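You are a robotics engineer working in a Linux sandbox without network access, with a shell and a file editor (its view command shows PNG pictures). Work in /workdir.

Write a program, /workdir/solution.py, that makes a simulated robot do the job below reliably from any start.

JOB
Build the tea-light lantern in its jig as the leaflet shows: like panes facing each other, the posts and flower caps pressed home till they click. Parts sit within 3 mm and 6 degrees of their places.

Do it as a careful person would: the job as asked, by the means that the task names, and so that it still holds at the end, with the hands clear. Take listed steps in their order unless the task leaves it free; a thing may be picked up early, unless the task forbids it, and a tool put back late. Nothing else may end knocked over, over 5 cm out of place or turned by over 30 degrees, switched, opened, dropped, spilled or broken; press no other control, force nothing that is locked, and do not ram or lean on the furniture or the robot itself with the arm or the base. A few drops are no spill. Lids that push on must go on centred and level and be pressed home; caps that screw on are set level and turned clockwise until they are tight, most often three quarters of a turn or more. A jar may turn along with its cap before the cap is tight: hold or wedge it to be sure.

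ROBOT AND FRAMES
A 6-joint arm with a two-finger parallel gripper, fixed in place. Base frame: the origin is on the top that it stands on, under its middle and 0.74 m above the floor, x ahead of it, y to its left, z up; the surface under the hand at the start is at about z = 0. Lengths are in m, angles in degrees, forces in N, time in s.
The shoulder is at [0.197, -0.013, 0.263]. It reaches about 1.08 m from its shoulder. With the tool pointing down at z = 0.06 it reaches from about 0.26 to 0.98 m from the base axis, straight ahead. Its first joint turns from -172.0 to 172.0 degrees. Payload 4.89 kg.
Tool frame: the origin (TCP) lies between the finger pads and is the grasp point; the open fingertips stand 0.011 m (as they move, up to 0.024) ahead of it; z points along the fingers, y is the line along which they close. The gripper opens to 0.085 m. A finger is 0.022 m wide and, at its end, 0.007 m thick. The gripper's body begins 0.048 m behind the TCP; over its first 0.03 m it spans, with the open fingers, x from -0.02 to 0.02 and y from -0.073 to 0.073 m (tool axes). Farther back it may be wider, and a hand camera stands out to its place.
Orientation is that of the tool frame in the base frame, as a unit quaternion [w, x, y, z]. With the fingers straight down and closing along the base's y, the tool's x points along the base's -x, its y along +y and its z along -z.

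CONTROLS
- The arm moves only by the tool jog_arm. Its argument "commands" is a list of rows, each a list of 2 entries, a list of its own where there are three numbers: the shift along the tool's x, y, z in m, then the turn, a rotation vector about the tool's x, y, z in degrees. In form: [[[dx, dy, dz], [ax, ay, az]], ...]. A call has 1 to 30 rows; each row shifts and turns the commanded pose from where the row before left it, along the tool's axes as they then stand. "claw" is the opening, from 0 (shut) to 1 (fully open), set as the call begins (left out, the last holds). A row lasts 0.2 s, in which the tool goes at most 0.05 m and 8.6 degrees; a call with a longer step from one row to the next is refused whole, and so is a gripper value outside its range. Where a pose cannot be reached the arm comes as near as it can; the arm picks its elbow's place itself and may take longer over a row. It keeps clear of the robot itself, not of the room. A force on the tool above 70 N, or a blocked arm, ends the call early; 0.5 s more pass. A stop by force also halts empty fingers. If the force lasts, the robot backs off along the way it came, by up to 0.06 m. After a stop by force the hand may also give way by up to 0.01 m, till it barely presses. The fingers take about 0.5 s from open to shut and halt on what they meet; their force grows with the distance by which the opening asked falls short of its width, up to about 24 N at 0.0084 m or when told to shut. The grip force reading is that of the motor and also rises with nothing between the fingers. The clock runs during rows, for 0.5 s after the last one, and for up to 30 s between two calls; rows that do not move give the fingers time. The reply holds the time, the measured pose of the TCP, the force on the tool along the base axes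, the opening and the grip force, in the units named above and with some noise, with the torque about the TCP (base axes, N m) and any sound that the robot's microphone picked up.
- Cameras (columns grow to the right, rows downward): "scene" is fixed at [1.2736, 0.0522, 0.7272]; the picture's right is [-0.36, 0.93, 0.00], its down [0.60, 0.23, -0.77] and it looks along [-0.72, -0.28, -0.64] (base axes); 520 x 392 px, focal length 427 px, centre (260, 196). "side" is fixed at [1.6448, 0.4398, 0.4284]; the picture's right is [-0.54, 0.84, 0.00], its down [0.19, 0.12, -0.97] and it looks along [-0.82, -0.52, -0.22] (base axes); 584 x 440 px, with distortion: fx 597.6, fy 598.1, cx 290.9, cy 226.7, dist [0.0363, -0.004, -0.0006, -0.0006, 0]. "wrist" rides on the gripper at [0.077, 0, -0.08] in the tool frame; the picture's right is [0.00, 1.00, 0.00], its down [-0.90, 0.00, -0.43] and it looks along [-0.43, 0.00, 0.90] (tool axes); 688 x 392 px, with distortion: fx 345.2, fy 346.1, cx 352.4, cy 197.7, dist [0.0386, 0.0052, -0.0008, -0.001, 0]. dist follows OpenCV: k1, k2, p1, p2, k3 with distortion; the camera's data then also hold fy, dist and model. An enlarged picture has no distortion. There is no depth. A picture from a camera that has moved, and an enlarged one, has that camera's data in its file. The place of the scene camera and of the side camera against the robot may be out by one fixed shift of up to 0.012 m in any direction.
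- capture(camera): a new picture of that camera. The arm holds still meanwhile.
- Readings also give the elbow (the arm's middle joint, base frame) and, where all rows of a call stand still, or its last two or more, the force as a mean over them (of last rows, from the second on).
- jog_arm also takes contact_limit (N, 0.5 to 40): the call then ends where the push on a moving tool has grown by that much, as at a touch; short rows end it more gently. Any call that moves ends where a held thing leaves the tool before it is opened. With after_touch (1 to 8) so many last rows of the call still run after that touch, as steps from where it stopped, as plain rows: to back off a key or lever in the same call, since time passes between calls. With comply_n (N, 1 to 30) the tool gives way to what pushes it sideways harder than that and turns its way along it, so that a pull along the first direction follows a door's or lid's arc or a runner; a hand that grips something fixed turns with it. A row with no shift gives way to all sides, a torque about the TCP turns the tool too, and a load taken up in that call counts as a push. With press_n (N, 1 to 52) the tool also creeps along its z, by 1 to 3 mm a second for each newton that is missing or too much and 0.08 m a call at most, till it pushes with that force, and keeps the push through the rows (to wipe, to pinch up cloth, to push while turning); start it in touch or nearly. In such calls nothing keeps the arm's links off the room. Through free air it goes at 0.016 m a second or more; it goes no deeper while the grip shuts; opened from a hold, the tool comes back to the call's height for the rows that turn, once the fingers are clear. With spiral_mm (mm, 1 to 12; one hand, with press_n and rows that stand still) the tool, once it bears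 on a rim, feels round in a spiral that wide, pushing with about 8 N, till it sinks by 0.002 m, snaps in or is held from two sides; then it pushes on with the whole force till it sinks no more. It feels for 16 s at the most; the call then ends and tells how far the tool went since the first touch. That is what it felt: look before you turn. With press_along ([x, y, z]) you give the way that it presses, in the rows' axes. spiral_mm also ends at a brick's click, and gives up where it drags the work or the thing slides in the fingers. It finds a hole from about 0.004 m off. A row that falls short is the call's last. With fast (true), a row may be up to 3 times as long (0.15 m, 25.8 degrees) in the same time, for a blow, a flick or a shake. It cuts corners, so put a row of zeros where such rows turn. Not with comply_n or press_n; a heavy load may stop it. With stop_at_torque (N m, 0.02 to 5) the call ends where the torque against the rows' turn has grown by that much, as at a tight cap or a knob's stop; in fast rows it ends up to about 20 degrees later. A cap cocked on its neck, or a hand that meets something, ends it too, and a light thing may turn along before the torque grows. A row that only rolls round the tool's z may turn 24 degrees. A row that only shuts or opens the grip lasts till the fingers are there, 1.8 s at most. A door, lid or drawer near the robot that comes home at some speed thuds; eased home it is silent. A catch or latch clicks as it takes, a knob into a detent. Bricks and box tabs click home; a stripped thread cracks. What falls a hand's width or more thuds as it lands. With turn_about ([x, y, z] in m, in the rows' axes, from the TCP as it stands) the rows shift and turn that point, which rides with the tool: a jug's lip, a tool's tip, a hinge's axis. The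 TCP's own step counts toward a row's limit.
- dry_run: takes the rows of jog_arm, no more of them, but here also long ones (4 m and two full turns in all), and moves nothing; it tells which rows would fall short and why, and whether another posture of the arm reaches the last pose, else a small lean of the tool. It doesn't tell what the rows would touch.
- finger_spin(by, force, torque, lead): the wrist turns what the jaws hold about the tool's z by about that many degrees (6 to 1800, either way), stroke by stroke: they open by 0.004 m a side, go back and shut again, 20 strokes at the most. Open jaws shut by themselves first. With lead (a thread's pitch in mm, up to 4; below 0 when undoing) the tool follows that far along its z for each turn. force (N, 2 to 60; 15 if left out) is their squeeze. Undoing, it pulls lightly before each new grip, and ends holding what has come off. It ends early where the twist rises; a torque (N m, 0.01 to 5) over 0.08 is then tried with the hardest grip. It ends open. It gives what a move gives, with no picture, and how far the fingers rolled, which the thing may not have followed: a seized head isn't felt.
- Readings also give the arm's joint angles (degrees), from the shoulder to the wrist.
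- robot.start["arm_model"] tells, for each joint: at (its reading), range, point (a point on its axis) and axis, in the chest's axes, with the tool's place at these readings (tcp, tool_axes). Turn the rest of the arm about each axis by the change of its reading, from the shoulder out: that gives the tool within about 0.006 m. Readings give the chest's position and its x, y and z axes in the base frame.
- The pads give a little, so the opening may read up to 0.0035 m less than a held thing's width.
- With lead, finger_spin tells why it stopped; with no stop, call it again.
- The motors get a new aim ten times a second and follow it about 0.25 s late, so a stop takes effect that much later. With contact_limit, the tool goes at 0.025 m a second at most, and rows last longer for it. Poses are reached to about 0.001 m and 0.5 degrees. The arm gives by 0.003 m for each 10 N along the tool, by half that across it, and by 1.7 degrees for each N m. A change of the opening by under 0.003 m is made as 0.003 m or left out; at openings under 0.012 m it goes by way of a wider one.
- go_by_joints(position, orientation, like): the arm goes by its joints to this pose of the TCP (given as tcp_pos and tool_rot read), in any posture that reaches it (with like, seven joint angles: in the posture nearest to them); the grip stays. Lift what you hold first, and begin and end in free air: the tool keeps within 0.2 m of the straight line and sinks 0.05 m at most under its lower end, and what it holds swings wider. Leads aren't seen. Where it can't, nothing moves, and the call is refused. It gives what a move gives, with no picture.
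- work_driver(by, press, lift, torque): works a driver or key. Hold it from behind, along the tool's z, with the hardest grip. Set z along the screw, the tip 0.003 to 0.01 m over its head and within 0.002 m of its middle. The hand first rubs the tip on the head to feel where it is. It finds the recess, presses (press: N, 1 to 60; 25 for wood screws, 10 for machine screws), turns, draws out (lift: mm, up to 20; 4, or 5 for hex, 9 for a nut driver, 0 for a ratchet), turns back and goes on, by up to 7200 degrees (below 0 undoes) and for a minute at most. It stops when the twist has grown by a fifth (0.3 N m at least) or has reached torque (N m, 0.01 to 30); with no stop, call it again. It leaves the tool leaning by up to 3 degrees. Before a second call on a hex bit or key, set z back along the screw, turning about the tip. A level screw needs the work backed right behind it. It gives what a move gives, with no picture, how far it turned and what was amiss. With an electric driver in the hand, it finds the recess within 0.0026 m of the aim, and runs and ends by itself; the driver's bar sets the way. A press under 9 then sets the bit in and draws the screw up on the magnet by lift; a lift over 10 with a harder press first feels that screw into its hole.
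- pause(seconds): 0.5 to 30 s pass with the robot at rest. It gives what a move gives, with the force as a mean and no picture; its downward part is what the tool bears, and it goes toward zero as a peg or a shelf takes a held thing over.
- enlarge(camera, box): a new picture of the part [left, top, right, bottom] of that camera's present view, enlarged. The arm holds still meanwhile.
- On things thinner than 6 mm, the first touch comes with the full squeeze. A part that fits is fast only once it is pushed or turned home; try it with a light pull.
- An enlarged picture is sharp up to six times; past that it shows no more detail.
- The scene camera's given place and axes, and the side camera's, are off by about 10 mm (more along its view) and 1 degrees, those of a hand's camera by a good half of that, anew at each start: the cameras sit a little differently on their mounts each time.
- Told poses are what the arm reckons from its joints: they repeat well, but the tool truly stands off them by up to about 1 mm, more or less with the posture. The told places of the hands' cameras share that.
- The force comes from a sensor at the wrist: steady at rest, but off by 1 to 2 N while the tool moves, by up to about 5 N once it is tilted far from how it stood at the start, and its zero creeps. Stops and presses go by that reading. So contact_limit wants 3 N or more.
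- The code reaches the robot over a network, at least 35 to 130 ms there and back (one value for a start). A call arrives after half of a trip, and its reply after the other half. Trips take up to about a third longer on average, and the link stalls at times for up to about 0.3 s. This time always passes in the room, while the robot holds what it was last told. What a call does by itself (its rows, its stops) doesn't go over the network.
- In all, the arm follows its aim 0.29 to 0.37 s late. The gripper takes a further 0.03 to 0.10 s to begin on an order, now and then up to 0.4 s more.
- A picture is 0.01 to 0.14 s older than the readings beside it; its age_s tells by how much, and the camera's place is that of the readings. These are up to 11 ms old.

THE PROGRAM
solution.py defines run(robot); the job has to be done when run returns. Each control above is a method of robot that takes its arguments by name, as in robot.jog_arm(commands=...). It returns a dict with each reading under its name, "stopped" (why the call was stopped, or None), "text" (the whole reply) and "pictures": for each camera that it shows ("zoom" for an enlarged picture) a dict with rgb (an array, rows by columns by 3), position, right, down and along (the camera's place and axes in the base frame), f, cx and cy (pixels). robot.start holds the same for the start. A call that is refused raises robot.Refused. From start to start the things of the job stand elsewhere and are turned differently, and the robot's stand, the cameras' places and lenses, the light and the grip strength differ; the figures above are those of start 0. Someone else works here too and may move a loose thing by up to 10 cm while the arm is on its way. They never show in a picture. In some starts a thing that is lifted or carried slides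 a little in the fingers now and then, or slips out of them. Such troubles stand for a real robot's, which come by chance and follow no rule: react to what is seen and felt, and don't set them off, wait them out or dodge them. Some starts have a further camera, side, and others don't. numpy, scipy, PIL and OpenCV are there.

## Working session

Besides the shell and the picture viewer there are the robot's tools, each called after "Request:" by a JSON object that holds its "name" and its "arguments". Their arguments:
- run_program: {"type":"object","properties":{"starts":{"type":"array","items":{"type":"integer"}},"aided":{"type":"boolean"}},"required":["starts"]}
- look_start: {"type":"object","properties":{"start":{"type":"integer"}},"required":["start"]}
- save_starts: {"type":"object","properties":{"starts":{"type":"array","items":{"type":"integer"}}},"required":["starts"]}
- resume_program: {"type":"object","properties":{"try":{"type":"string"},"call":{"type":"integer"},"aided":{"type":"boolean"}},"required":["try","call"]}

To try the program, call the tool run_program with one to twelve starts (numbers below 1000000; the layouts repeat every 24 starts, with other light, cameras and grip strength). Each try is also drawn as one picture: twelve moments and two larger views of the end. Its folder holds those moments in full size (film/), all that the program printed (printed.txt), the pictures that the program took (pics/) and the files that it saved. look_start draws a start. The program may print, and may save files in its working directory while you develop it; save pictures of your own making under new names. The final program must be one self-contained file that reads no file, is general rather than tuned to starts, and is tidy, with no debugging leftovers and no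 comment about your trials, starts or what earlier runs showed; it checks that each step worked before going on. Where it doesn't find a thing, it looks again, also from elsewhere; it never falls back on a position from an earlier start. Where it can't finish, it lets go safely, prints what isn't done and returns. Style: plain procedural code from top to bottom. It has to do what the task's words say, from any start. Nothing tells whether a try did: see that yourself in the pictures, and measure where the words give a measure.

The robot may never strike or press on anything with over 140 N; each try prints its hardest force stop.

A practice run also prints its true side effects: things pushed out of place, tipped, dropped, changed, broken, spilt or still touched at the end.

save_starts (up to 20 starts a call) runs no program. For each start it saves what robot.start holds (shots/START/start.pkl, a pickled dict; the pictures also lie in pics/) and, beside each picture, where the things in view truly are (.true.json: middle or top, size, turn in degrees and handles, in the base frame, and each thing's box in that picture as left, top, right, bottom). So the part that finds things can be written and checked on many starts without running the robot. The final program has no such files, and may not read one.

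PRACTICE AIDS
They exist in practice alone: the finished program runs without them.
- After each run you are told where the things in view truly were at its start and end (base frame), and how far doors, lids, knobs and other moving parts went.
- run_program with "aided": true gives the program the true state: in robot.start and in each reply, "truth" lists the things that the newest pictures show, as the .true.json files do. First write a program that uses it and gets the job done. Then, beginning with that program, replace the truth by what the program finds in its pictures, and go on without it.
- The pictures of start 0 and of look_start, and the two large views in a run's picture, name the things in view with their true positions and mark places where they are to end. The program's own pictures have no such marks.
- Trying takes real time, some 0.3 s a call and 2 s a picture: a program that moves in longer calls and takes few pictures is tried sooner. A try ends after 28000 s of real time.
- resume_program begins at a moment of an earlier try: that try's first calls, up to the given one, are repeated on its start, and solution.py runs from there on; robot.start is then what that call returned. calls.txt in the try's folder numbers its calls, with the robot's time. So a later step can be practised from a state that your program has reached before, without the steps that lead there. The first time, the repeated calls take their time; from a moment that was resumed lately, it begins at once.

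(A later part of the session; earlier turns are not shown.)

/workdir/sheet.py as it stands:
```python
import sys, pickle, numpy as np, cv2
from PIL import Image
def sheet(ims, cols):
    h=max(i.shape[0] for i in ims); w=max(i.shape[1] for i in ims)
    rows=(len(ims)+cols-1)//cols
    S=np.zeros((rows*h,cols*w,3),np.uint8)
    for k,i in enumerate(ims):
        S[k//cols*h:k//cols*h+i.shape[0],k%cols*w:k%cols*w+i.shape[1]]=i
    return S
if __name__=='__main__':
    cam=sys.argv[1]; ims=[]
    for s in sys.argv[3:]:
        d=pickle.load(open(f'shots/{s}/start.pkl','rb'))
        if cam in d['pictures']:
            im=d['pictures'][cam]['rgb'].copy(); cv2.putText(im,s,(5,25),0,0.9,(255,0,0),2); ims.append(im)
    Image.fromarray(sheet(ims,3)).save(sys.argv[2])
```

Request:
{"name": "run_program", "arguments": {"starts": [12,13,14,15,16,17,18,19,20,21,22,23], "aided": true}}

```text
start 12: the program ran to its end; ended at 29 s after 20 calls; force stops 0; side effects: none; picture: runs/019_start12/film.png
truly, at the start (base frame, m): brass cup middle [0.742, -0.228, 0.006], turned -164.0 degrees; pink tea light middle [0.513, -0.02, 0.008], turned 72.0 degrees; orange pane middle [0.721, -0.388, 0.054], turned -44.0 degrees; blue pane middle [0.803, -0.469, 0.054], turned -44.0 degrees; orange pane middle [0.843, -0.428, 0.054], turned -44.0 degrees; blue pane middle [0.761, -0.347, 0.054], turned -44.0 degrees; roof frame middle [0.393, -0.374, 0.011], turned -51.0 degrees; corner post middle [0.563, -0.455, 0.068], turned -50.0 degrees; corner post middle [0.598, -0.498, 0.068], turned -50.0 degrees; corner post middle [0.633, -0.54, 0.068], turned -50.0 degrees; corner post middle [0.668, -0.583, 0.068], turned -50.0 degrees; flower cap middle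 [0.369, 0.028, 0.026], turned -63.0 degrees; flower cap middle [0.416, 0.052, 0.026], turned -13.0 degrees; flower cap middle [0.462, 0.076, 0.026], turned 37.0 degrees; flower cap middle [0.508, 0.1, 0.026], turned 87.0 degrees; peg strip middle [0.439, 0.064, 0.014], turned -63.0 degrees
truly, at the end (base frame, m): brass cup middle [0.742, -0.228, 0.006], turned -164.0 degrees; pink tea light middle [0.513, -0.02, 0.008], turned 72.0 degrees; orange pane middle [0.721, -0.388, 0.054], turned -44.0 degrees; blue pane middle [0.803, -0.469, 0.054], turned -44.0 degrees; orange pane middle [0.843, -0.428, 0.054], turned -44.0 degrees; blue pane middle [0.761, -0.347, 0.054], turned -44.0 degrees; roof frame middle [0.393, -0.374, 0.011], turned -51.0 degrees; corner post middle [0.563, -0.455, 0.068], turned -50.0 degrees; corner post middle [0.598, -0.498, 0.068], turned -50.0 degrees; corner post middle [0.633, -0.54, 0.068], turned -50.0 degrees; corner post middle [0.668, -0.583, 0.068], turned -50.0 degrees; flower cap middle [0.369, 0.028, 0.026], turned -63.0 degrees; flower cap middle [0.416, 0.052, 0.026], turned -13.0 degrees; flower cap middle [0.462, 0.076, 0.026], turned 37.0 degrees; flower cap middle [0.508, 0.1, 0.026], turned 87.0 degrees; lantern foot middle [0.591, -0.258, 0.02], turned -45.0 degrees
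Stopped: the foot could not be measured.

start 13: the program ran to its end; ended at 32 s after 20 calls; force stops 0; side effects: none; picture: runs/019_start13/film.png
truly, at the start (base frame, m): brass cup middle [0.58, 0.385, 0.006], turned -74.0 degrees; pink tea light middle [0.637, 0.497, 0.008], turned 129.0 degrees; orange pane middle [0.466, 0.068, 0.054], turned -150.0 degrees; blue pane middle [0.366, 0.01, 0.054], turned -150.0 degrees; orange pane middle [0.395, -0.039, 0.054], turned -150.0 degrees; blue pane middle [0.494, 0.019, 0.054], turned -150.0 degrees; roof frame middle [0.78, 0.264, 0.011], turned 70.0 degrees; corner post middle [0.384, 0.192, 0.068], turned -131.0 degrees; corner post middle [0.347, 0.15, 0.068], turned -131.0 degrees; corner post middle [0.311, 0.108, 0.068], turned -131.0 degrees; corner post middle [0.275, 0.067, 0.068], turned -131.0 degrees; flower cap middle [0.775, 0.5, 0.026], turned -102.0 degrees; flower cap middle [0.826, 0.489, 0.026], turned -52.0 degrees; flower cap middle [0.877, 0.479, 0.026], turned -2.0 degrees; flower cap middle [0.928, 0.468, 0.026], turned 48.0 degrees
truly, at the end (base frame, m): brass cup middle [0.58, 0.385, 0.006], turned -74.0 degrees; pink tea light middle [0.637, 0.497, 0.008], turned 129.0 degrees; orange pane middle [0.466, 0.068, 0.054], turned -150.0 degrees; blue pane middle [0.366, 0.01, 0.054], turned -150.0 degrees; orange pane middle [0.395, -0.039, 0.054], turned -150.0 degrees; blue pane middle [0.494, 0.019, 0.054], turned -150.0 degrees; roof frame middle [0.78, 0.264, 0.011], turned 70.0 degrees; corner post middle [0.384, 0.192, 0.068], turned -131.0 degrees; corner post middle [0.347, 0.15, 0.068], turned -131.0 degrees; corner post middle [0.311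, 0.108, 0.068], turned -131.0 degrees; corner post middle [0.275, 0.067, 0.068], turned -131.0 degrees; flower cap middle [0.775, 0.5, 0.026], turned -102.0 degrees; flower cap middle [0.826, 0.489, 0.026], turned -52.0 degrees; flower cap middle [0.877, 0.479, 0.026], turned -2.0 degrees; flower cap middle [0.928, 0.468, 0.026], turned 48.0 degrees; lantern foot middle [0.555, 0.223, 0.02], turned -135.0 degrees
Stopped: the foot could not be measured.

start 14: the program ran to its end; ended at 5 s after 5 calls; force stops 0; side effects: none; picture: runs/019_start14/film.png
truly, at the start (base frame, m): brass cup middle [0.111, -0.45, 0.006], turned -131.0 degrees; pink tea light middle [0.166, -0.62, 0.008], turned 136.0 degrees; orange pane middle [0.287, -0.801, 0.054], turned -91.0 degrees; blue pane middle [0.286, -0.916, 0.054], turned -91.0 degrees; orange pane middle [0.343, -0.917, 0.054], turned -91.0 degrees; blue pane middle [0.344, -0.802, 0.054], turned -91.0 degrees; roof frame middle [0.394, -0.322, 0.011], turned 4.0 degrees; corner post middle [0.175, -0.766, 0.068], turned -89.0 degrees; corner post middle [0.176, -0.821, 0.068], turned -89.0 degrees; corner post middle [0.177, -0.876, 0.068], turned -89.0 degrees; corner post middle [0.178, -0.931, 0.068], turned -89.0 degrees; flower cap middle [0.265, -0.159, 0.026], turned -72.0 degrees; flower cap middle [0.314, -0.143, 0.026], turned -22.0 degrees; flower cap middle [0.363, -0.126, 0.026], turned 28.0 degrees; flower cap middle [0.413, -0.11, 0.026], turned 78.0 degrees
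truly, at the end (base frame, m): brass cup middle [0.111, -0.45, 0.006], turned -131.0 degrees; pink tea light middle [0.166, -0.62, 0.008], turned 136.0 degrees; orange pane middle [0.287, -0.801, 0.054], turned -91.0 degrees; blue pane middle [0.286, -0.916, 0.054], turned -91.0 degrees; orange pane middle [0.343, -0.917, 0.054], turned -91.0 degrees; blue pane middle [0.344, -0.802, 0.054], turned -91.0 degrees; roof frame middle [0.394, -0.322, 0.011], turned 4.0 degrees; corner post middle [0.175, -0.766, 0.068], turned -89.0 degrees; corner post middle [0.176, -0.821, 0.068], turned -89.0 degrees; corner post middle [0.177, -0.876, 0.068], turned -89.0 degrees; corner post middle [0.178, -0.931, 0.068], turned -89.0 degrees; flower cap middle [0.265, -0.159, 0.026], turned -72.0 degrees; flower cap middle [0.314, -0.143, 0.026], turned -22.0 degrees; flower cap middle [0.363, -0.126, 0.026], turned 28.0 degrees; flower cap middle [0.413, -0.11, 0.026], turned 78.0 degrees
Stopped: the arm did not get where it was sent.

start 15: the program ran to its end; ended at 28 s after 20 calls; force stops 0; side effects: none; picture: runs/019_start15/film.png
truly, at the start (base frame, m): brass cup middle [0.722, -0.217, 0.006], turned 25.0 degrees; pink tea light middle [0.476, -0.148, 0.008], turned -67.0 degrees; orange pane middle [0.307, -0.409, 0.054], turned 171.0 degrees; blue pane middle [0.194, -0.392, 0.054], turned 171.0 degrees; orange pane middle [0.185, -0.448, 0.054], turned 171.0 degrees; blue pane middle [0.299, -0.465, 0.054], turned 171.0 degrees; roof frame middle [0.718, -0.341, 0.011], turned 171.0 degrees; corner post middle [0.313, -0.182, 0.068], turned -160.0 degrees; corner post middle [0.261, -0.201, 0.068], turned -160.0 degrees;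 corner post middle [0.21, -0.22, 0.068], turned -160.0 degrees; corner post middle [0.158, -0.24, 0.068], turned -160.0 degrees; flower cap middle [0.935, -0.195, 0.026], turned -178.0 degrees; flower cap middle [0.937, -0.247, 0.026], turned -128.0 degrees; flower cap middle [0.939, -0.299, 0.026], turned -78.0 degrees; flower cap middle [0.94, -0.351, 0.026], turned -28.0 degrees; leaflet middle [0.634, -0.572, 0.133], turned 178.0 degrees
truly, at the end (base frame, m): brass cup middle [0.722, -0.217, 0.006], turned 25.0 degrees; pink tea light middle [0.476, -0.148, 0.008], turned -67.0 degrees; orange pane middle [0.307, -0.409, 0.054], turned 171.0 degrees; blue pane middle [0.194, -0.392, 0.054], turned 171.0 degrees; orange pane middle [0.185, -0.448, 0.054], turned 171.0 degrees; blue pane middle [0.299, -0.465, 0.054], turned 171.0 degrees; roof frame middle [0.718, -0.341, 0.011], turned 171.0 degrees; corner post middle [0.313, -0.182, 0.068], turned -160.0 degrees; corner post middle [0.261, -0.201, 0.068], turned -160.0 degrees; corner post middle [0.21, -0.22, 0.068], turned -160.0 degrees; corner post middle [0.158, -0.24, 0.068], turned -160.0 degrees; flower cap middle [0.935, -0.195, 0.026], turned -178.0 degrees; flower cap middle [0.937, -0.247, 0.026], turned -128.0 degrees; flower cap middle [0.939, -0.299, 0.026], turned -78.0 degrees; flower cap middle [0.94, -0.351, 0.026], turned -28.0 degrees; lantern foot middle [0.55, -0.285, 0.02], turned 180.0 degrees
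Stopped: the foot could not be measured.

start 16: the program ran to its end; ended at 503 s after 318 calls; force stops 0; side effects: none; picture: runs/019_start16/film.png
truly, at the start (base frame, m): brass cup middle [0.525, 0.437, 0.006], turned 87.0 degrees; pink tea light middle [0.834, 0.643, 0.008], turned 172.0 degrees; orange pane middle [0.437, 0.021, 0.054], turned -152.0 degrees; blue pane middle [0.336, -0.034, 0.054], turned -152.0 degrees; orange pane middle [0.363, -0.084, 0.054], turned -152.0 degrees; blue pane middle [0.464, -0.029, 0.054], turned -152.0 degrees; roof frame middle [0.859, 0.267, 0.011], turned -145.0 degrees; corner post middle [0.346, 0.306, 0.068], turned -114.0 degrees; corner post middle [0.323, 0.256, 0.068], turned -114.0 degrees; corner post middle [0.3, 0.206, 0.068], turned -114.0 degrees; corner post middle [0.277, 0.156, 0.068], turned -114.0 degrees; flower cap middle [0.625, 0.559, 0.026], turned -118.0 degrees; flower cap middle [0.671, 0.534, 0.026], turned -68.0 degrees; flower cap middle [0.717, 0.509, 0.026], turned -18.0 degrees; flower cap middle [0.763, 0.485, 0.026], turned 32.0 degrees; lantern foot middle [0.555, 0.223, 0.02], turned -135.0 degrees
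truly, at the end (base frame, m): brass cup middle [0.556, 0.223, 0.033], turned 72.0 degrees; pink tea light middle [0.556, 0.223, 0.037], turned -171.0 degrees; orange pane middle [0.521, 0.257, 0.075], turned -135.0 degrees; blue pane middle [0.589, 0.257, 0.075], turned -45.0 degrees; orange pane middle [0.59, 0.19, 0.075], turned -135.0 degrees; blue pane middle [0.522, 0.19, 0.075], turned -45.0 degrees; roof frame middle [0.556, 0.224, 0.136], turned -135.0 degrees; corner post middle [0.556, 0.291, 0.075], turned -135.0 degrees; corner post middle [0.488, 0.223, 0.075], turned -135.0 degrees; corner post middle [0.556, 0.155, 0.075], turned -135.0 degrees; corner post middle [0.624, 0.223, 0.075], turned -135.0 degrees; flower cap middle [0.556, 0.292, 0.144], turned -150.0 degrees; flower cap middle [0.556, 0.156, 0.144], turned -99.0 degrees; flower cap middle [0.624, 0.224, 0.144], turned -35.0 degrees; flower cap middle [0.488, 0.224, 0.144], turned 30.0 degrees; lantern foot middle [0.556, 0.223, 0.02], turned -135.0 degrees
The lantern is built.

start 17: the program ran to its end; ended at 489 s after 302 calls; force stops 0; side effects: none; picture: runs/019_start17/film.png
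truly, at the start (base frame, m): brass cup middle [0.468, 0.32, 0.006], turned 84.0 degrees; pink tea light middle [0.669, 0.044, 0.008], turned -179.0 degrees; orange pane middle [0.543, 0.003, 0.054], turned -139.0 degrees; blue pane middle [0.456, -0.072, 0.054], turned -139.0 degrees; orange pane middle [0.494, -0.116, 0.054], turned -139.0 degrees; blue pane middle [0.581, -0.04, 0.054], turned -139.0 degrees; roof frame middle [0.789, 0.262, 0.011], turned -53.0 degrees; corner post middle [0.462, 0.071, 0.068], turned -128.0 degrees; corner post middle [0.428, 0.027, 0.068], turned -128.0 degrees; corner post middle [0.394, -0.016, 0.068], turned -128.0 degrees; corner post middle [0.36, -0.059, 0.068], turned -128.0 degrees; flower cap middle [0.804, 0.491, 0.026], turned -148.0 degrees; flower cap middle [0.832, 0.447, 0.026], turned -98.0 degrees; flower cap middle [0.859, 0.403, 0.026], turned -48.0 degrees; flower cap middle [0.886, 0.359, 0.026], turned 2.0 degrees; post stand middle [0.411, 0.006, 0.01], turned -128.0 degrees
truly, at the end (base frame, m): brass cup middle [0.59, 0.188, 0.033], turned 71.0 degrees; pink tea light middle [0.591, 0.187, 0.037], turned -147.0 degrees; orange pane middle [0.624, 0.154, 0.075], turned -135.0 degrees; blue pane middle [0.624, 0.222, 0.075], turned -45.0 degrees; orange pane middle [0.555, 0.221, 0.075], turned -135.0 degrees; blue pane middle [0.557, 0.154, 0.075], turned -45.0 degrees; roof frame middle [0.59, 0.188, 0.136], turned -45.0 degrees; corner post middle [0.59, 0.12, 0.075], turned -135.0 degrees; corner post middle [0.522, 0.187, 0.075], turned -135.0 degrees; corner post middle [0.59, 0.256, 0.075], turned -45.0 degrees; corner post middle [0.658, 0.188, 0.075], turned -45.0 degrees; flower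 cap middle [0.522, 0.188, 0.145], turned -145.0 degrees; flower cap middle [0.59, 0.256, 0.144], turned -100.0 degrees; flower cap middle [0.859, 0.403, 0.026], turned -48.0 degrees; flower cap middle [0.886, 0.359, 0.026], turned 2.0 degrees; lantern foot middle [0.59, 0.188, 0.02], turned -135.0 degrees
roof frame: the part slipped out of the fingers
cap: the cap would not go in
Stopped: the cap would not go in.

start 18: the program ran to its end; ended at 506 s after 326 calls; force stops 0; side effects: none; picture: runs/019_start18/film.png
truly, at the start (base frame, m): brass cup middle [0.418, -0.444, 0.006], turned -3.0 degrees; pink tea light middle [0.372, -0.237, 0.008], turned 118.0 degrees; orange pane middle [0.332, -0.771, 0.054], turned -66.0 degrees; blue pane middle [0.379, -0.876, 0.054], turned -66.0 degrees; orange pane middle [0.431, -0.853, 0.054], turned -66.0 degrees; blue pane middle [0.384, -0.748, 0.054], turned -66.0 degrees; roof frame middle [0.307, -0.358, 0.011], turned 2.0 degrees; corner post middle [0.085, -0.722, 0.068], turned -81.0 degrees; corner post middle [0.094, -0.776, 0.068], turned -81.0 degrees; corner post middle [0.102, -0.83, 0.068], turned -81.0 degrees; corner post middle [0.111, -0.885, 0.068], turned -81.0 degrees; flower cap middle [0.25, -0.132, 0.026], turned -98.0 degrees; flower cap middle [0.302, -0.139, 0.026], turned -48.0 degrees; flower cap middle [0.353, -0.146, 0.026], turned 2.0 degrees; flower cap middle [0.405, -0.153, 0.026], turned 52.0 degrees; post stand middle [0.098, -0.803, 0.01], turned -81.0 degrees
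truly, at the end (base frame, m): brass cup middle [0.285, -0.551, 0.033], turned -17.0 degrees; pink tea light middle [0.285, -0.552, 0.037], turned 39.0 degrees; orange pane middle [0.285, -0.503, 0.075], turned -1.0 degrees; blue pane middle [0.333, -0.551, 0.075], turned -90.0 degrees; orange pane middle [0.284, -0.598, 0.075], turned 0.0 degrees; blue pane middle [0.237, -0.551, 0.075], turned -90.0 degrees; roof frame middle [0.285, -0.551, 0.136], turned 0.0 degrees; corner post middle [0.236, -0.598, 0.075], turned -90.0 degrees; corner post middle [0.237, -0.502, 0.075], turned -90.0 degrees; corner post middle [0.333, -0.503, 0.075], turned -90.0 degrees; corner post middle [0.332, -0.599, 0.075], turned -90.0 degrees; flower cap middle [0.333, -0.599, 0.144], turned -90.0 degrees; flower cap middle [0.237, -0.599, 0.144], turned -42.0 degrees; flower cap middle [0.237, -0.503, 0.144], turned -80.0 degrees; flower cap middle [0.333, -0.503, 0.144], turned -16.0 degrees; lantern foot middle [0.284, -0.551, 0.02], turned -90.0 degrees
tea light: the tea light is not where it was seen
The lantern is built.

start 19: the program ran to its end; ended at 512 s after 311 calls; force stops 0; side effects: none; picture: runs/019_start19/film.png
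truly, at the start (base frame, m): brass cup middle [0.541, 0.485, 0.006], turned -15.0 degrees; pink tea light middle [0.707, 0.445, 0.008], turned 95.0 degrees; orange pane middle [0.462, -0.024, 0.054], turned -125.0 degrees; blue pane middle [0.396, -0.118, 0.054], turned -125.0 degrees; orange pane middle [0.442, -0.151, 0.054], turned -125.0 degrees; blue pane middle [0.508, -0.057, 0.054], turned -125.0 degrees; roof frame middle [0.785, 0.331, 0.011], turned 74.0 degrees; corner post middle [0.383, 0.152, 0.068], turned -117.0 degrees; corner post middle [0.358, 0.103, 0.068], turned -117.0 degrees; corner post middle [0.333, 0.054, 0.068], turned -117.0 degrees; corner post middle [0.308, 0.005, 0.068], turned -117.0 degrees; flower cap middle [0.83, 0.501, 0.026], turned -139.0 degrees; flower cap middle [0.864, 0.462, 0.026], turned -89.0 degrees; flower cap middle [0.898, 0.422, 0.026], turned -39.0 degrees; flower cap middle [0.933, 0.383, 0.026], turned 11.0 degrees; leaflet middle [0.794, -0.047, 0.133], turned -141.0 degrees
truly, at the end (base frame, m): brass cup middle [0.591, 0.187, 0.033], turned -45.0 degrees; pink tea light middle [0.591, 0.186, 0.037], turned 57.0 degrees; orange pane middle [0.557, 0.22, 0.075], turned -135.0 degrees; blue pane middle [0.625, 0.22, 0.075], turned -45.0 degrees; orange pane middle [0.625, 0.153, 0.075], turned -135.0 degrees; blue pane middle [0.557, 0.153, 0.075], turned -45.0 degrees; roof frame middle [0.591, 0.187, 0.136], turned 45.0 degrees; corner post middle [0.591, 0.255, 0.075], turned -135.0 degrees; corner post middle [0.523, 0.187, 0.075], turned -135.0 degrees; corner post middle [0.59, 0.119, 0.075], turned -135.0 degrees; corner post middle [0.658, 0.187, 0.075], turned -45.0 degrees; flower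 cap middle [0.591, 0.255, 0.144], turned -135.0 degrees; flower cap middle [0.523, 0.187, 0.144], turned -119.0 degrees; flower cap middle [0.898, 0.422, 0.026], turned -39.0 degrees; flower cap middle [0.591, 0.119, 0.145], turned -32.0 degrees; lantern foot middle [0.59, 0.187, 0.02], turned -135.0 degrees
cap: the cap would not go in
Stopped: the cap would not go in.

start 20: the program did not end by itself; ended at 348 s after 228 calls; force stops 0; side effects: lantern roof is still touched; picture: runs/019_start20/film.png
truly, at the start (base frame, m): brass cup middle [0.43, 0.313, 0.006], turned 99.0 degrees; pink tea light middle [0.689, 0.122, 0.008], turned 3.0 degrees; orange pane middle [0.482, 0.076, 0.054], turned -133.0 degrees; blue pane middle [0.404, -0.009, 0.054], turned -133.0 degrees; orange pane middle [0.446, -0.047, 0.054], turned -133.0 degrees; blue pane middle [0.524, 0.037, 0.054], turned -133.0 degrees; roof frame middle [0.835, 0.284, 0.011], turned -133.0 degrees; corner post middle [0.406, 0.176, 0.068], turned -157.0 degrees; corner post middle [0.355, 0.155, 0.068], turned -157.0 degrees; corner post middle [0.305, 0.134, 0.068], turned -157.0 degrees; corner post middle [0.254, 0.112, 0.068], turned -157.0 degrees; flower cap middle [0.725, 0.529, 0.026], turned -170.0 degrees; flower cap middle [0.733, 0.478, 0.026], turned -120.0 degrees; flower cap middle [0.742, 0.427, 0.026], turned -70.0 degrees; flower cap middle [0.751, 0.375, 0.026], turned -20.0 degrees; pane stand middle [0.464, 0.014, 0.013], turned -133.0 degrees
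truly, at the end (base frame, m): brass cup middle [0.59, 0.187, 0.033], turned 85.0 degrees; pink tea light middle [0.591, 0.187, 0.037], turned 3.0 degrees; orange pane middle [0.557, 0.221, 0.075], turned -135.0 degrees; blue pane middle [0.624, 0.221, 0.075], turned -45.0 degrees; orange pane middle [0.624, 0.153, 0.075], turned -135.0 degrees; blue pane middle [0.557, 0.153, 0.075], turned -45.0 degrees; roof frame middle [0.59, 0.188, 0.176], turned -135.0 degrees; corner post middle [0.591, 0.255, 0.075], turned -135.0 degrees; corner post middle [0.523, 0.187, 0.075], turned -135.0 degrees; corner post middle [0.59, 0.119, 0.075], turned -135.0 degrees; corner post middle [0.658, 0.187, 0.075], turned -135.0 degrees; flower cap middle [0.725, 0.529, 0.026], turned -170.0 degrees; flower cap middle [0.733, 0.478, 0.026], turned -120.0 degrees; flower cap middle [0.742, 0.427, 0.026], turned -70.0 degrees; flower cap middle [0.751, 0.375, 0.026], turned -20.0 degrees; lantern foot middle [0.59, 0.187, 0.02], turned -135.0 degrees

start 21: the program ran to its end; ended at 516 s after 310 calls; force stops 0; side effects: none; picture: runs/019_start21/film.png
truly, at the start (base frame, m): brass cup middle [0.665, -0.4, 0.006], turned -118.0 degrees; pink tea light middle [0.792, -0.019, 0.008], turned -12.0 degrees; orange pane middle [0.378, -0.364, 0.054], turned -174.0 degrees; blue pane middle [0.263, -0.377, 0.054], turned -174.0 degrees; orange pane middle [0.27, -0.434, 0.054], turned -174.0 degrees; blue pane middle [0.384, -0.421, 0.054], turned -174.0 degrees; roof frame middle [0.736, -0.262, 0.011], turned -167.0 degrees; corner post middle [0.419, -0.105, 0.068], turned -175.0 degrees; corner post middle [0.365, -0.11, 0.068], turned -175.0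 degrees; corner post middle [0.31, -0.114, 0.068], turned -175.0 degrees; corner post middle [0.255, -0.119, 0.068], turned -175.0 degrees; flower cap middle [0.924, -0.181, 0.026], turned -143.0 degrees; flower cap middle [0.955, -0.223, 0.026], turned -93.0 degrees; flower cap middle [0.986, -0.265, 0.026], turned -43.0 degrees; flower cap middle [1.018, -0.306, 0.026], turned 7.0 degrees; lantern foot middle [0.55, -0.285, 0.02], turned 180.0 degrees
truly, at the end (base frame, m): brass cup middle [0.55, -0.286, 0.033], turned -118.0 degrees; pink tea light middle [0.55, -0.286, 0.037], turned -86.0 degrees; orange pane middle [0.503, -0.286, 0.075], turned -90.0 degrees; blue pane middle [0.55, -0.334, 0.075], turned 180.0 degrees; orange pane middle [0.599, -0.286, 0.075], turned -90.0 degrees; blue pane middle [0.551, -0.237, 0.075], turned -180.0 degrees; roof frame middle [0.551, -0.285, 0.136], turned 180.0 degrees; corner post middle [0.503, -0.237, 0.075], turned 180.0 degrees; corner post middle [0.503, -0.333, 0.075], turned -180.0 degrees; corner post middle [0.599, -0.334, 0.075], turned 180.0 degrees; corner post middle [0.599, -0.238, 0.075], turned 179.0 degrees; flower cap middle [0.503, -0.237, 0.144], turned -165.0 degrees; flower cap middle [0.503, -0.333, 0.144], turned -145.0 degrees; flower cap middle [0.599, -0.334, 0.145], turned -77.0 degrees; flower cap middle [1.018, -0.306, 0.026], turned 7.0 degrees; lantern foot middle [0.551, -0.286, 0.02], turned 180.0 degrees
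cap: the cap would not go in
Stopped: the cap would not go in.

start 22: the program ran to its end; ended at 542 s after 333 calls; force stops 0; side effects: none; picture: runs/019_start22/film.png
truly, at the start (base frame, m): brass cup middle [0.437, -0.432, 0.006], turned 28.0 degrees; pink tea light middle [0.789, -0.108, 0.008], turned -111.0 degrees; orange pane middle [0.306, -0.341, 0.054], turned -169.0 degrees; blue pane middle [0.193, -0.363, 0.054], turned -169.0 degrees; orange pane middle [0.204, -0.419, 0.054], turned -169.0 degrees; blue pane middle [0.317, -0.397, 0.054], turned -169.0 degrees; roof frame middle [0.74, -0.249, 0.011], turned -170.0 degrees; corner post middle [0.438, -0.128, 0.068], turned -169.0 degrees; corner post middle [0.384, -0.139, 0.068], turned -169.0 degrees; corner post middle [0.33, -0.15, 0.068], turned -169.0 degrees; corner post middle [0.276, -0.161, 0.068], turned -169.0 degrees; flower cap middle [0.927, -0.192, 0.026], turned -142.0 degrees; flower cap middle [0.959, -0.233, 0.026], turned -92.0 degrees; flower cap middle [0.991, -0.275, 0.026], turned -42.0 degrees; flower cap middle [1.023, -0.316, 0.026], turned 8.0 degrees; lantern foot middle [0.55, -0.285, 0.02], turned 180.0 degrees
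truly, at the end (base frame, m): brass cup middle [0.551, -0.286, 0.033], turned 40.0 degrees; pink tea light middle [0.551, -0.285, 0.037], turned -156.0 degrees; orange pane middle [0.551, -0.238, 0.075], turned -180.0 degrees; blue pane middle [0.598, -0.286, 0.075], turned -90.0 degrees; orange pane middle [0.55, -0.333, 0.075], turned 180.0 degrees; blue pane middle [0.503, -0.286, 0.075], turned -90.0 degrees; roof frame middle [0.551, -0.286, 0.136], turned 180.0 degrees; corner post middle [0.503, -0.238, 0.075], turned -180.0 degrees; corner post middle [0.599, -0.238, 0.075], turned 180.0 degrees; corner post middle [0.502, -0.333, 0.075], turned -180.0 degrees; corner post middle [0.599, -0.334, 0.075], turned 180.0 degrees; flower cap middle [0.599, -0.238, 0.144], turned -165.0 degrees; flower cap middle [0.503, -0.238, 0.144], turned -131.0 degrees; flower cap middle [0.502, -0.334, 0.144], turned -95.0 degrees; flower cap middle [0.598, -0.334, 0.144], turned 123.0 degrees; lantern foot middle [0.551, -0.286, 0.02], turned 180.0 degrees
cup: the cup is not where it was seen
The lantern is built.

start 23: the program ran to its end; ended at 448 s after 264 calls; force stops 0; side effects: none; picture: runs/019_start23/film.png
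truly, at the start (base frame, m): brass cup middle [0.389, 0.247, 0.006], turned 153.0 degrees; pink tea light middle [0.548, 0.31, 0.008], turned -149.0 degrees; orange pane middle [0.526, -0.04, 0.054], turned -159.0 degrees; blue pane middle [0.419, -0.082, 0.054], turned -159.0 degrees; orange pane middle [0.44, -0.135, 0.054], turned -159.0 degrees; blue pane middle [0.547, -0.093, 0.054], turned -159.0 degrees; roof frame middle [0.811, 0.291, 0.011], turned -125.0 degrees; corner post middle [0.384, 0.086, 0.068], turned -119.0 degrees; corner post middle [0.357, 0.038, 0.068], turned -119.0 degrees; corner post middle [0.331, -0.01, 0.068], turned -119.0 degrees; corner post middle [0.304, -0.058, 0.068], turned -119.0 degrees; flower cap middle [0.814, 0.608, 0.026], turned -171.0 degrees; flower cap middle [0.822, 0.556, 0.026], turned -121.0 degrees; flower cap middle [0.83, 0.505, 0.026], turned -71.0 degrees; flower cap middle [0.838, 0.454, 0.026], turned -21.0 degrees; lantern foot middle [0.59, 0.187, 0.02], turned -135.0 degrees
truly, at the end (base frame, m): brass cup middle [0.59, 0.188, 0.033], turned 136.0 degrees; pink tea light middle [0.59, 0.189, 0.037], turned -148.0 degrees; orange pane middle [0.557, 0.222, 0.075], turned -135.0 degrees; blue pane middle [0.624, 0.222, 0.075], turned -45.0 degrees; orange pane middle [0.625, 0.154, 0.075], turned -135.0 degrees; blue pane middle [0.557, 0.155, 0.075], turned -45.0 degrees; roof frame middle [0.59, 0.189, 0.136], turned -135.0 degrees; corner post middle [0.59, 0.256, 0.075], turned -135.0 degrees; corner post middle [0.523, 0.188, 0.075], turned -135.0 degrees; corner post middle [0.59, 0.12, 0.075], turned -134.0 degrees; corner post middle [0.658, 0.188, 0.075], turned -45.0 degrees;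 flower cap middle [0.814, 0.608, 0.026], turned -171.0 degrees; flower cap middle [0.822, 0.556, 0.026], turned -121.0 degrees; flower cap middle [0.83, 0.505, 0.026], turned -71.0 degrees; flower cap middle [0.591, 0.261, 0.146], turned -58.0 degrees; lantern foot middle [0.59, 0.188, 0.02], turned -135.0 degrees
cap: the cap would not go in
Stopped: the cap would not go in.
```

```bash
cd /workdir; for s in 12 13 14 15; do echo == $s; cut -c1-220 runs/019_start$s/out.txt; done; ls runs/019_start20; tail -3 runs/019_start20/calls.txt | cut -c1-300; cat runs/019_start20/printed.txt
```

```text
== 12
    1   guess foot 0.82, leaf 0.78, cup 0.95, tea  0.91, post 0.85, pane 0.91, roof 0.78, cap 0.65
    5   #0 look foot 0.86 d9, cup 0.96 d10, tea  0.93 d14, post 0.74 d12
   27 >> Stopped: the foot could not be measured.
cpu 2
== 13
    1   guess foot 0.80, leaf 0.84, cup 0.96, tea  0.94, post 0.73, pane 0.87, roof 0.85, cap 0.84
    7   #0 look foot 0.84 d23, cup 0.96 d19, post 0.74 d24, roof 0.81 d22
   30 >> Stopped: the foot could not be measured.
cpu 2
== 14
    1   ! ['out of reach, approached as far as the arm can']
    1   guess foot 0.78, leaf 0.84, cup 0.93, tea  0.92, post 0.79, pane 0.90, roof 0.72, cap 0.57
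    3   ! ['out of reach, approached as far as the arm can']
    3 >> Stopped: the arm did not get where it was sent.
    5   ! ['out of reach, approached as far as the arm can']
cpu 2
== 15
    1   guess foot 0.75, leaf 0.84, cup 0.95, tea  0.92, post 0.83, pane 0.85, roof 0.81, cap 0.80
    5   #0 look foot 0.78 d6, cup 0.96 d7, tea  0.94 d9, roof 0.85 d10
   26 >> Stopped: the foot could not be measured.
cpu 3
calls.txt
film
film.png
pics
printed.txt
solution.py
226 343.9 s jog_arm
227 347.6 s jog_arm
228 347.7 s capture
```

```bash
cd /workdir && python3 rep.py 19 16 17 18 19 21 22 23
```

```text
== 019_start16
tea   105 set_in touch True [-0.3,-0.5,4.9] 62.3 [-0.9,-0.7,0.5]
pane  312 #55 measure_load [0.0,0.2,2.7] [-0.1,-0.1,-0.0] 0.90 | true-est [0.0,0.0,-2.8] t0
pane  353 #62 check [0.0,0.8,0.0] [0.0,0.0,0.0] 0.31 
roof  371 #66 measure_lantern [0.3,0.5,0.0] [0.0,0.0,0.1] 0.16 
cap  489 #85 measure_load [0.2,0.2,1.4] [-1.6,0.2,0.0] 1.00 | true-est [0.5,-0.0,-0.2] t2
cap  501 >> The lantern is built.
== 019_start17
tea   84 #19 measure_load [0.3,-0.2,-4.2] [0.1,-0.2,-0.0] 1.00 | true-est [0.6,0.1,-0.5] t0
pane  233 #44 measure_load [-0.0,-0.3,-5.3] [0.1,0.2,-0.1] 0.66 | true-est [-0.1,0.6,-0.9] t0
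pane  260 #49 measure_load [-0.0,-0.3,-4.8] [0.1,-0.0,-0.0] 0.77 | true-est [0.4,0.1,0.4] t0
roof  341 ! thud stopped in row 5: the held thing left the tool; the commande [0.7883,0.2793,0.1952]
roof  341 DROP from [829.0,292.0,25.0]
roof  341 [([0.789,0.261,0.011],0)]
roof  341 [([0.789,0.261,0.011],0)]
roof  341 >> roof frame: the part slipped out of the fingers
roof  360 #69 measure_lantern [0.0,-0.6,0.0] [0.0,0.0,-0.2] 0.16 
cap  414 #78 measure_load [0.4,-0.1,2.2] [-10.6,0.3,-0.0] 0.97 | true-est [0.0,0.3,-0.2] t10
cap  418 set_in touch True [0.4,0.0,4.4] 162.1 [0.3,-0.5,1.6]
cap  436 set_in spiral False [-3.6,-0.4,4.0] 161.7 [4.4,0.4,6.7]
cap  439 #80 measure_load [-0.0,-0.3,-0.3] [-10.5,4.1,0.0] 0.97 | true-est [-0.4,1.0,-0.2] t12
cap  442 set_in touch True [0.7,-0.6,3.8] 161.8 [-0.4,-0.2,1.4]
cap  461 set_in spiral False [4.5,-0.5,3.8] 161.8 [-5.9,-1.1,10.7]
cap  464 #82 measure_load [-0.1,-0.0,-0.3] [-10.8,8.3,-0.0] 0.97 | true-est [0.2,1.5,0.8] t14
cap  486 set_in spiral False [-0.0,3.3,3.4] 161.7 [0.5,-3.6,8.6]
cap  487 >> cap: the cap would not go in
cap  487 >> Stopped: the cap would not go in.
== 019_start18
cup  66 #15 measure_load [0.7,-0.3,-1.1] [-0.8,2.1,-0.0] 0.59 | true-est [-1.3,-0.0,0.5] t0
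tea   80 #19 pick [-0.0,0.0,0.0] [0.0,0.0,0.0] 0.00 | true-est [-58.0,18.1,-0.0] t0
tea   80 >> tea light: the tea light is not where it was seen
tea   104 set_in touch True [0.6,-0.7,4.1] 61.6 [-0.2,-0.5,1.5]
pane  293 #54 check [0.0,0.1,0.0] [0.0,0.0,0.0] 0.30 
roof  365 #68 measure_lantern [0.2,0.1,0.0] [0.0,0.0,-0.1] 0.15 
roof  370 set_in touch True [0.4,-0.2,5.7] 155.5 [0.2,0.2,-1.3]
cap  394 #72 measure_load [0.3,-0.5,0.1] [-2.8,0.2,0.0] 0.88 | true-est [0.0,0.6,-0.7] t3
cap  426 #77 measure_load [-0.1,-0.6,-0.0] [-2.7,-0.6,0.0] 0.97 | true-est [-0.8,0.3,-0.6] t1
cap  457 #82 measure_load [-0.1,-0.4,-0.5] [-1.5,-0.3,0.0] 0.88 | true-est [-0.3,1.2,-0.3] t2
cap  457 #83 measure_lantern [1.5,-0.3,0.0] [0.0,0.0,0.1] 0.51 
cap  504 >> The lantern is built.
== 019_start19
cup  61 #14 measure_load [-0.5,-0.2,-5.2] [-0.4,0.8,0.0] 0.72 | true-est [-0.3,0.3,0.4] t1
post  117 set_in spiral True [1.0,-0.1,1.4] 112.5 [0.4,-0.2,1.3]
post  151 set_in spiral True [0.9,0.4,2.0] 113.9 [-0.1,0.4,1.7]
roof  354 #65 measure_lantern [0.2,0.7,0.0] [0.0,0.0,-0.1] 0.16 
cap  368 #68 pick [0.2,4.9,0.0] [0.0,0.0,0.0] 1.00 | true-est [-0.2,0.6,-0.0] t0
cap  378 #69 measure_load [0.7,-0.3,0.4] [-2.0,0.9,-0.0] 0.95 | true-est [0.6,-0.5,-0.2] t2
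cap  407 #74 measure_load [0.3,-0.1,0.2] [-4.1,-0.0,0.0] 0.85 | true-est [-0.5,0.6,-0.2] t4
cap  438 #79 measure_load [-0.3,0.2,2.2] [1.3,-6.8,-0.0] 0.62 | true-est [-0.1,-0.2,-3.0] t1
cap  442 set_in touch True [0.1,0.4,4.7] 162.8 [-1.8,-0.5,0.4]
cap  460 set_in spiral False [-2.5,1.9,4.5] 162.6 [-2.2,1.9,9.1]
cap  463 #81 measure_load [-0.3,-0.0,1.3] [1.6,-9.3,-0.0] 0.55 | true-est [1.0,-0.0,-4.1] t0
cap  463 #82 measure_lantern [-2.1,0.7,0.0] [0.0,0.0,-0.3] 0.61 
cap  466 set_in touch True [0.4,0.6,6.0] 162.8 [-1.5,-0.2,0.3]
cap  485 set_in spiral False [-1.5,-0.6,6.3] 163.1 [2.2,5.8,6.5]
cap  488 #83 measure_load [-0.2,-0.3,-0.2] [-0.4,-7.9,-0.0] 0.57 | true-est [1.2,0.6,-3.4] t0
cap  491 set_in touch True [0.6,0.6,5.8] 162.9 [-2.6,0.6,0.1]
cap  509 set_in spiral False [1.5,2.1,5.5] 162.6 [-5.0,-0.9,6.8]
cap  510 >> cap: the cap would not go in
cap  510 >> Stopped: the cap would not go in.
== 019_start21
post  182 set_in spiral True [0.1,-1.4,1.3] 113.8 [0.5,1.1,1.0]
pane  241 #45 measure_load [-0.0,0.1,-8.8] [0.0,0.6,-0.1] 0.76 | true-est [-0.3,-0.5,-1.1] t0
roof  351 #66 measure_lantern [0.1,-0.2,0.0] [0.0,0.0,0.2] 0.16 
cap  440 #80 measure_load [-0.2,-0.1,1.3] [0.2,-4.7,-0.0] 0.53 | true-est [-0.4,0.2,-1.9] t1
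cap  444 set_in touch True [0.6,-0.5,4.3] 163.0 [-0.3,1.3,0.2]
cap  462 set_in spiral False [0.1,0.8,4.3] 162.9 [2.4,-1.8,6.4]
cap  466 #82 measure_load [-0.2,-0.1,0.2] [-0.1,-4.9,-0.0] 0.50 | true-est [0.3,0.4,-2.2] t1
cap  469 set_in touch True [0.1,-0.3,4.5] 163.0 [-0.1,1.0,1.3]
cap  488 set_in spiral False [1.8,-0.8,4.4] 162.8 [-5.5,-1.8,8.7]
cap  491 #84 measure_load [-0.4,0.4,1.0] [2.2,-7.4,0.0] 0.45 | true-est [0.0,-0.3,-2.5] t0
cap  494 set_in touch True [0.1,-0.3,5.5] 163.0 [0.0,0.8,0.9]
cap  513 set_in spiral False [1.3,0.7,5.3] 162.8 [-1.0,-2.6,7.6]
cap  514 >> cap: the cap would not go in
cap  514 >> Stopped: the cap would not go in.
== 019_start22
cup  50 #13 pick [-0.0,0.0,0.0] [0.0,0.0,-0.0] 0.00 | true-est [62.8,14.8,0.5] t0
cup  50 >> cup: the cup is not where it was seen
tea   98 set_in touch True [0.3,0.1,3.7] 60.7 [0.2,-0.1,1.3]
roof  360 #67 measure_lantern [-0.4,0.4,0.0] [0.0,0.0,0.5] 0.14 
cap  417 #76 measure_load [0.3,-0.0,0.6] [2.1,-0.3,-0.0] 0.95 | true-est [0.6,0.4,0.2] t2
cap  439 set_in spiral False [-4.2,1.6,3.2] 162.9 [4.3,-1.3,8.1]
cap  442 #78 measure_load [0.2,0.1,-0.1] [2.3,-0.3,0.0] 0.97 | true-est [-0.5,-0.1,-0.0] t2
cap  442 #79 measure_lantern [-1.4,0.6,0.0] [0.0,0.0,0.0] 0.44 
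cap  530 set_in spiral False [-0.3,-2.4,2.8] 161.7 [2.5,-1.2,8.2]
cap  533 #90 check [-1.7,-0.2,0.0] [0.0,0.0,0.0] 0.88 
cap  540 >> The lantern is built.
== 019_start23
post  170 #34 measure_load [0.1,-0.3,-3.5] [0.1,-0.2,-0.1] 0.79 | true-est [-1.0,0.4,-0.7] t0
pane  234 #44 measure_load [0.0,0.0,-2.8] [0.0,-0.2,-0.1] 0.87 | true-est [0.8,0.6,-2.0] t0
roof  349 #65 measure_lantern [-0.1,0.3,0.0] [0.0,0.0,0.1] 0.15 
cap  373 #69 measure_load [-0.2,-0.3,2.4] [14.1,-1.8,0.0] 0.90 | true-est [0.2,0.1,0.9] t14
cap  377 set_in touch True [0.3,0.1,4.8] 162.3 [-0.1,-0.2,1.5]
cap  395 set_in spiral False [2.7,0.9,4.7] 162.2 [-0.9,4.7,7.5]
cap  398 #71 measure_load [-0.1,0.5,0.3] [14.1,-1.7,-0.0] 0.85 | true-est [-0.3,-1.0,-0.1] t14
cap  402 set_in touch True [-0.3,-1.0,4.9] 162.2 [-1.0,-0.6,1.8]
cap  420 set_in spiral False [1.8,1.6,5.0] 162.3 [-1.5,-6.9,10.8]
cap  423 #73 measure_load [-0.1,0.2,-0.1] [14.4,-1.5,0.0] 0.93 | true-est [-0.4,-0.6,0.6] t14
cap  426 set_in touch True [0.5,-0.5,4.9] 162.2 [-0.4,0.7,2.0]
cap  445 set_in spiral False [2.8,0.4,5.1] 162.4 [-2.9,-2.2,8.6]
cap  446 >> cap: the cap would not go in
cap  446 >> Stopped: the cap would not go in.
```

```bash
cd /workdir && python3 off.py 3 19s17:77 78 19s19:78 79 19s23:68 69; grep -h -A8 ' cap $' runs/019_start{17,19,23}/out.txt | grep 'grip\|touch' | cut -c1-150
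```

```text
  372   grip 1 [832. 448.] tilt 0 roll 65 stretch 0.782 room [ 3. 19. 20.]
  388    set_in touch True [-0.4, -0.6, 1.1] 160.6 [0.5, -0.6, 2.4]
  395    press_home touch True  172.5 [0.5, -0.1, 2.1]
  400   grip 0 [804. 492.] tilt 10 roll 24 stretch 0.748 room [ 3. 19. 55.]
  418    set_in touch True [0.4, 0.0, 4.4] 162.1 [0.3, -0.5, 1.6]
  364   grip 0 [834. 497.] tilt 10 roll -17 stretch 0.769 room [ 3.  6. 19.]
  382    set_in touch True [0.0, 0.2, 2.5] 162.1 [-0.5, -0.3, 0.6]
  388    press_home touch True  172.4 [-0.1, 0.0, 1.2]
  393   grip 0 [865. 459.] tilt 20 roll -66 stretch 0.772 room [ 3. 10. 19.]
  411    set_in touch True [0.4, 0.1, 2.7] 162.8 [-0.2, -0.8, 0.1]
  417    press_home touch True  172.4 [-0.6, 0.0, 0.6]
  423   grip 1 [934. 383.] tilt 20 roll 20 stretch 0.776 room [ 3. 10. 19.]
  442    set_in touch True [0.1, 0.4, 4.7] 162.8 [-1.8, -0.5, 0.4]
  360   grip 3 [838. 453.] tilt 10 roll -64 stretch 0.766 room [ 3. 17. 19.]
  377    set_in touch True [0.3, 0.1, 4.8] 162.3 [-0.1, -0.2, 1.5]
```

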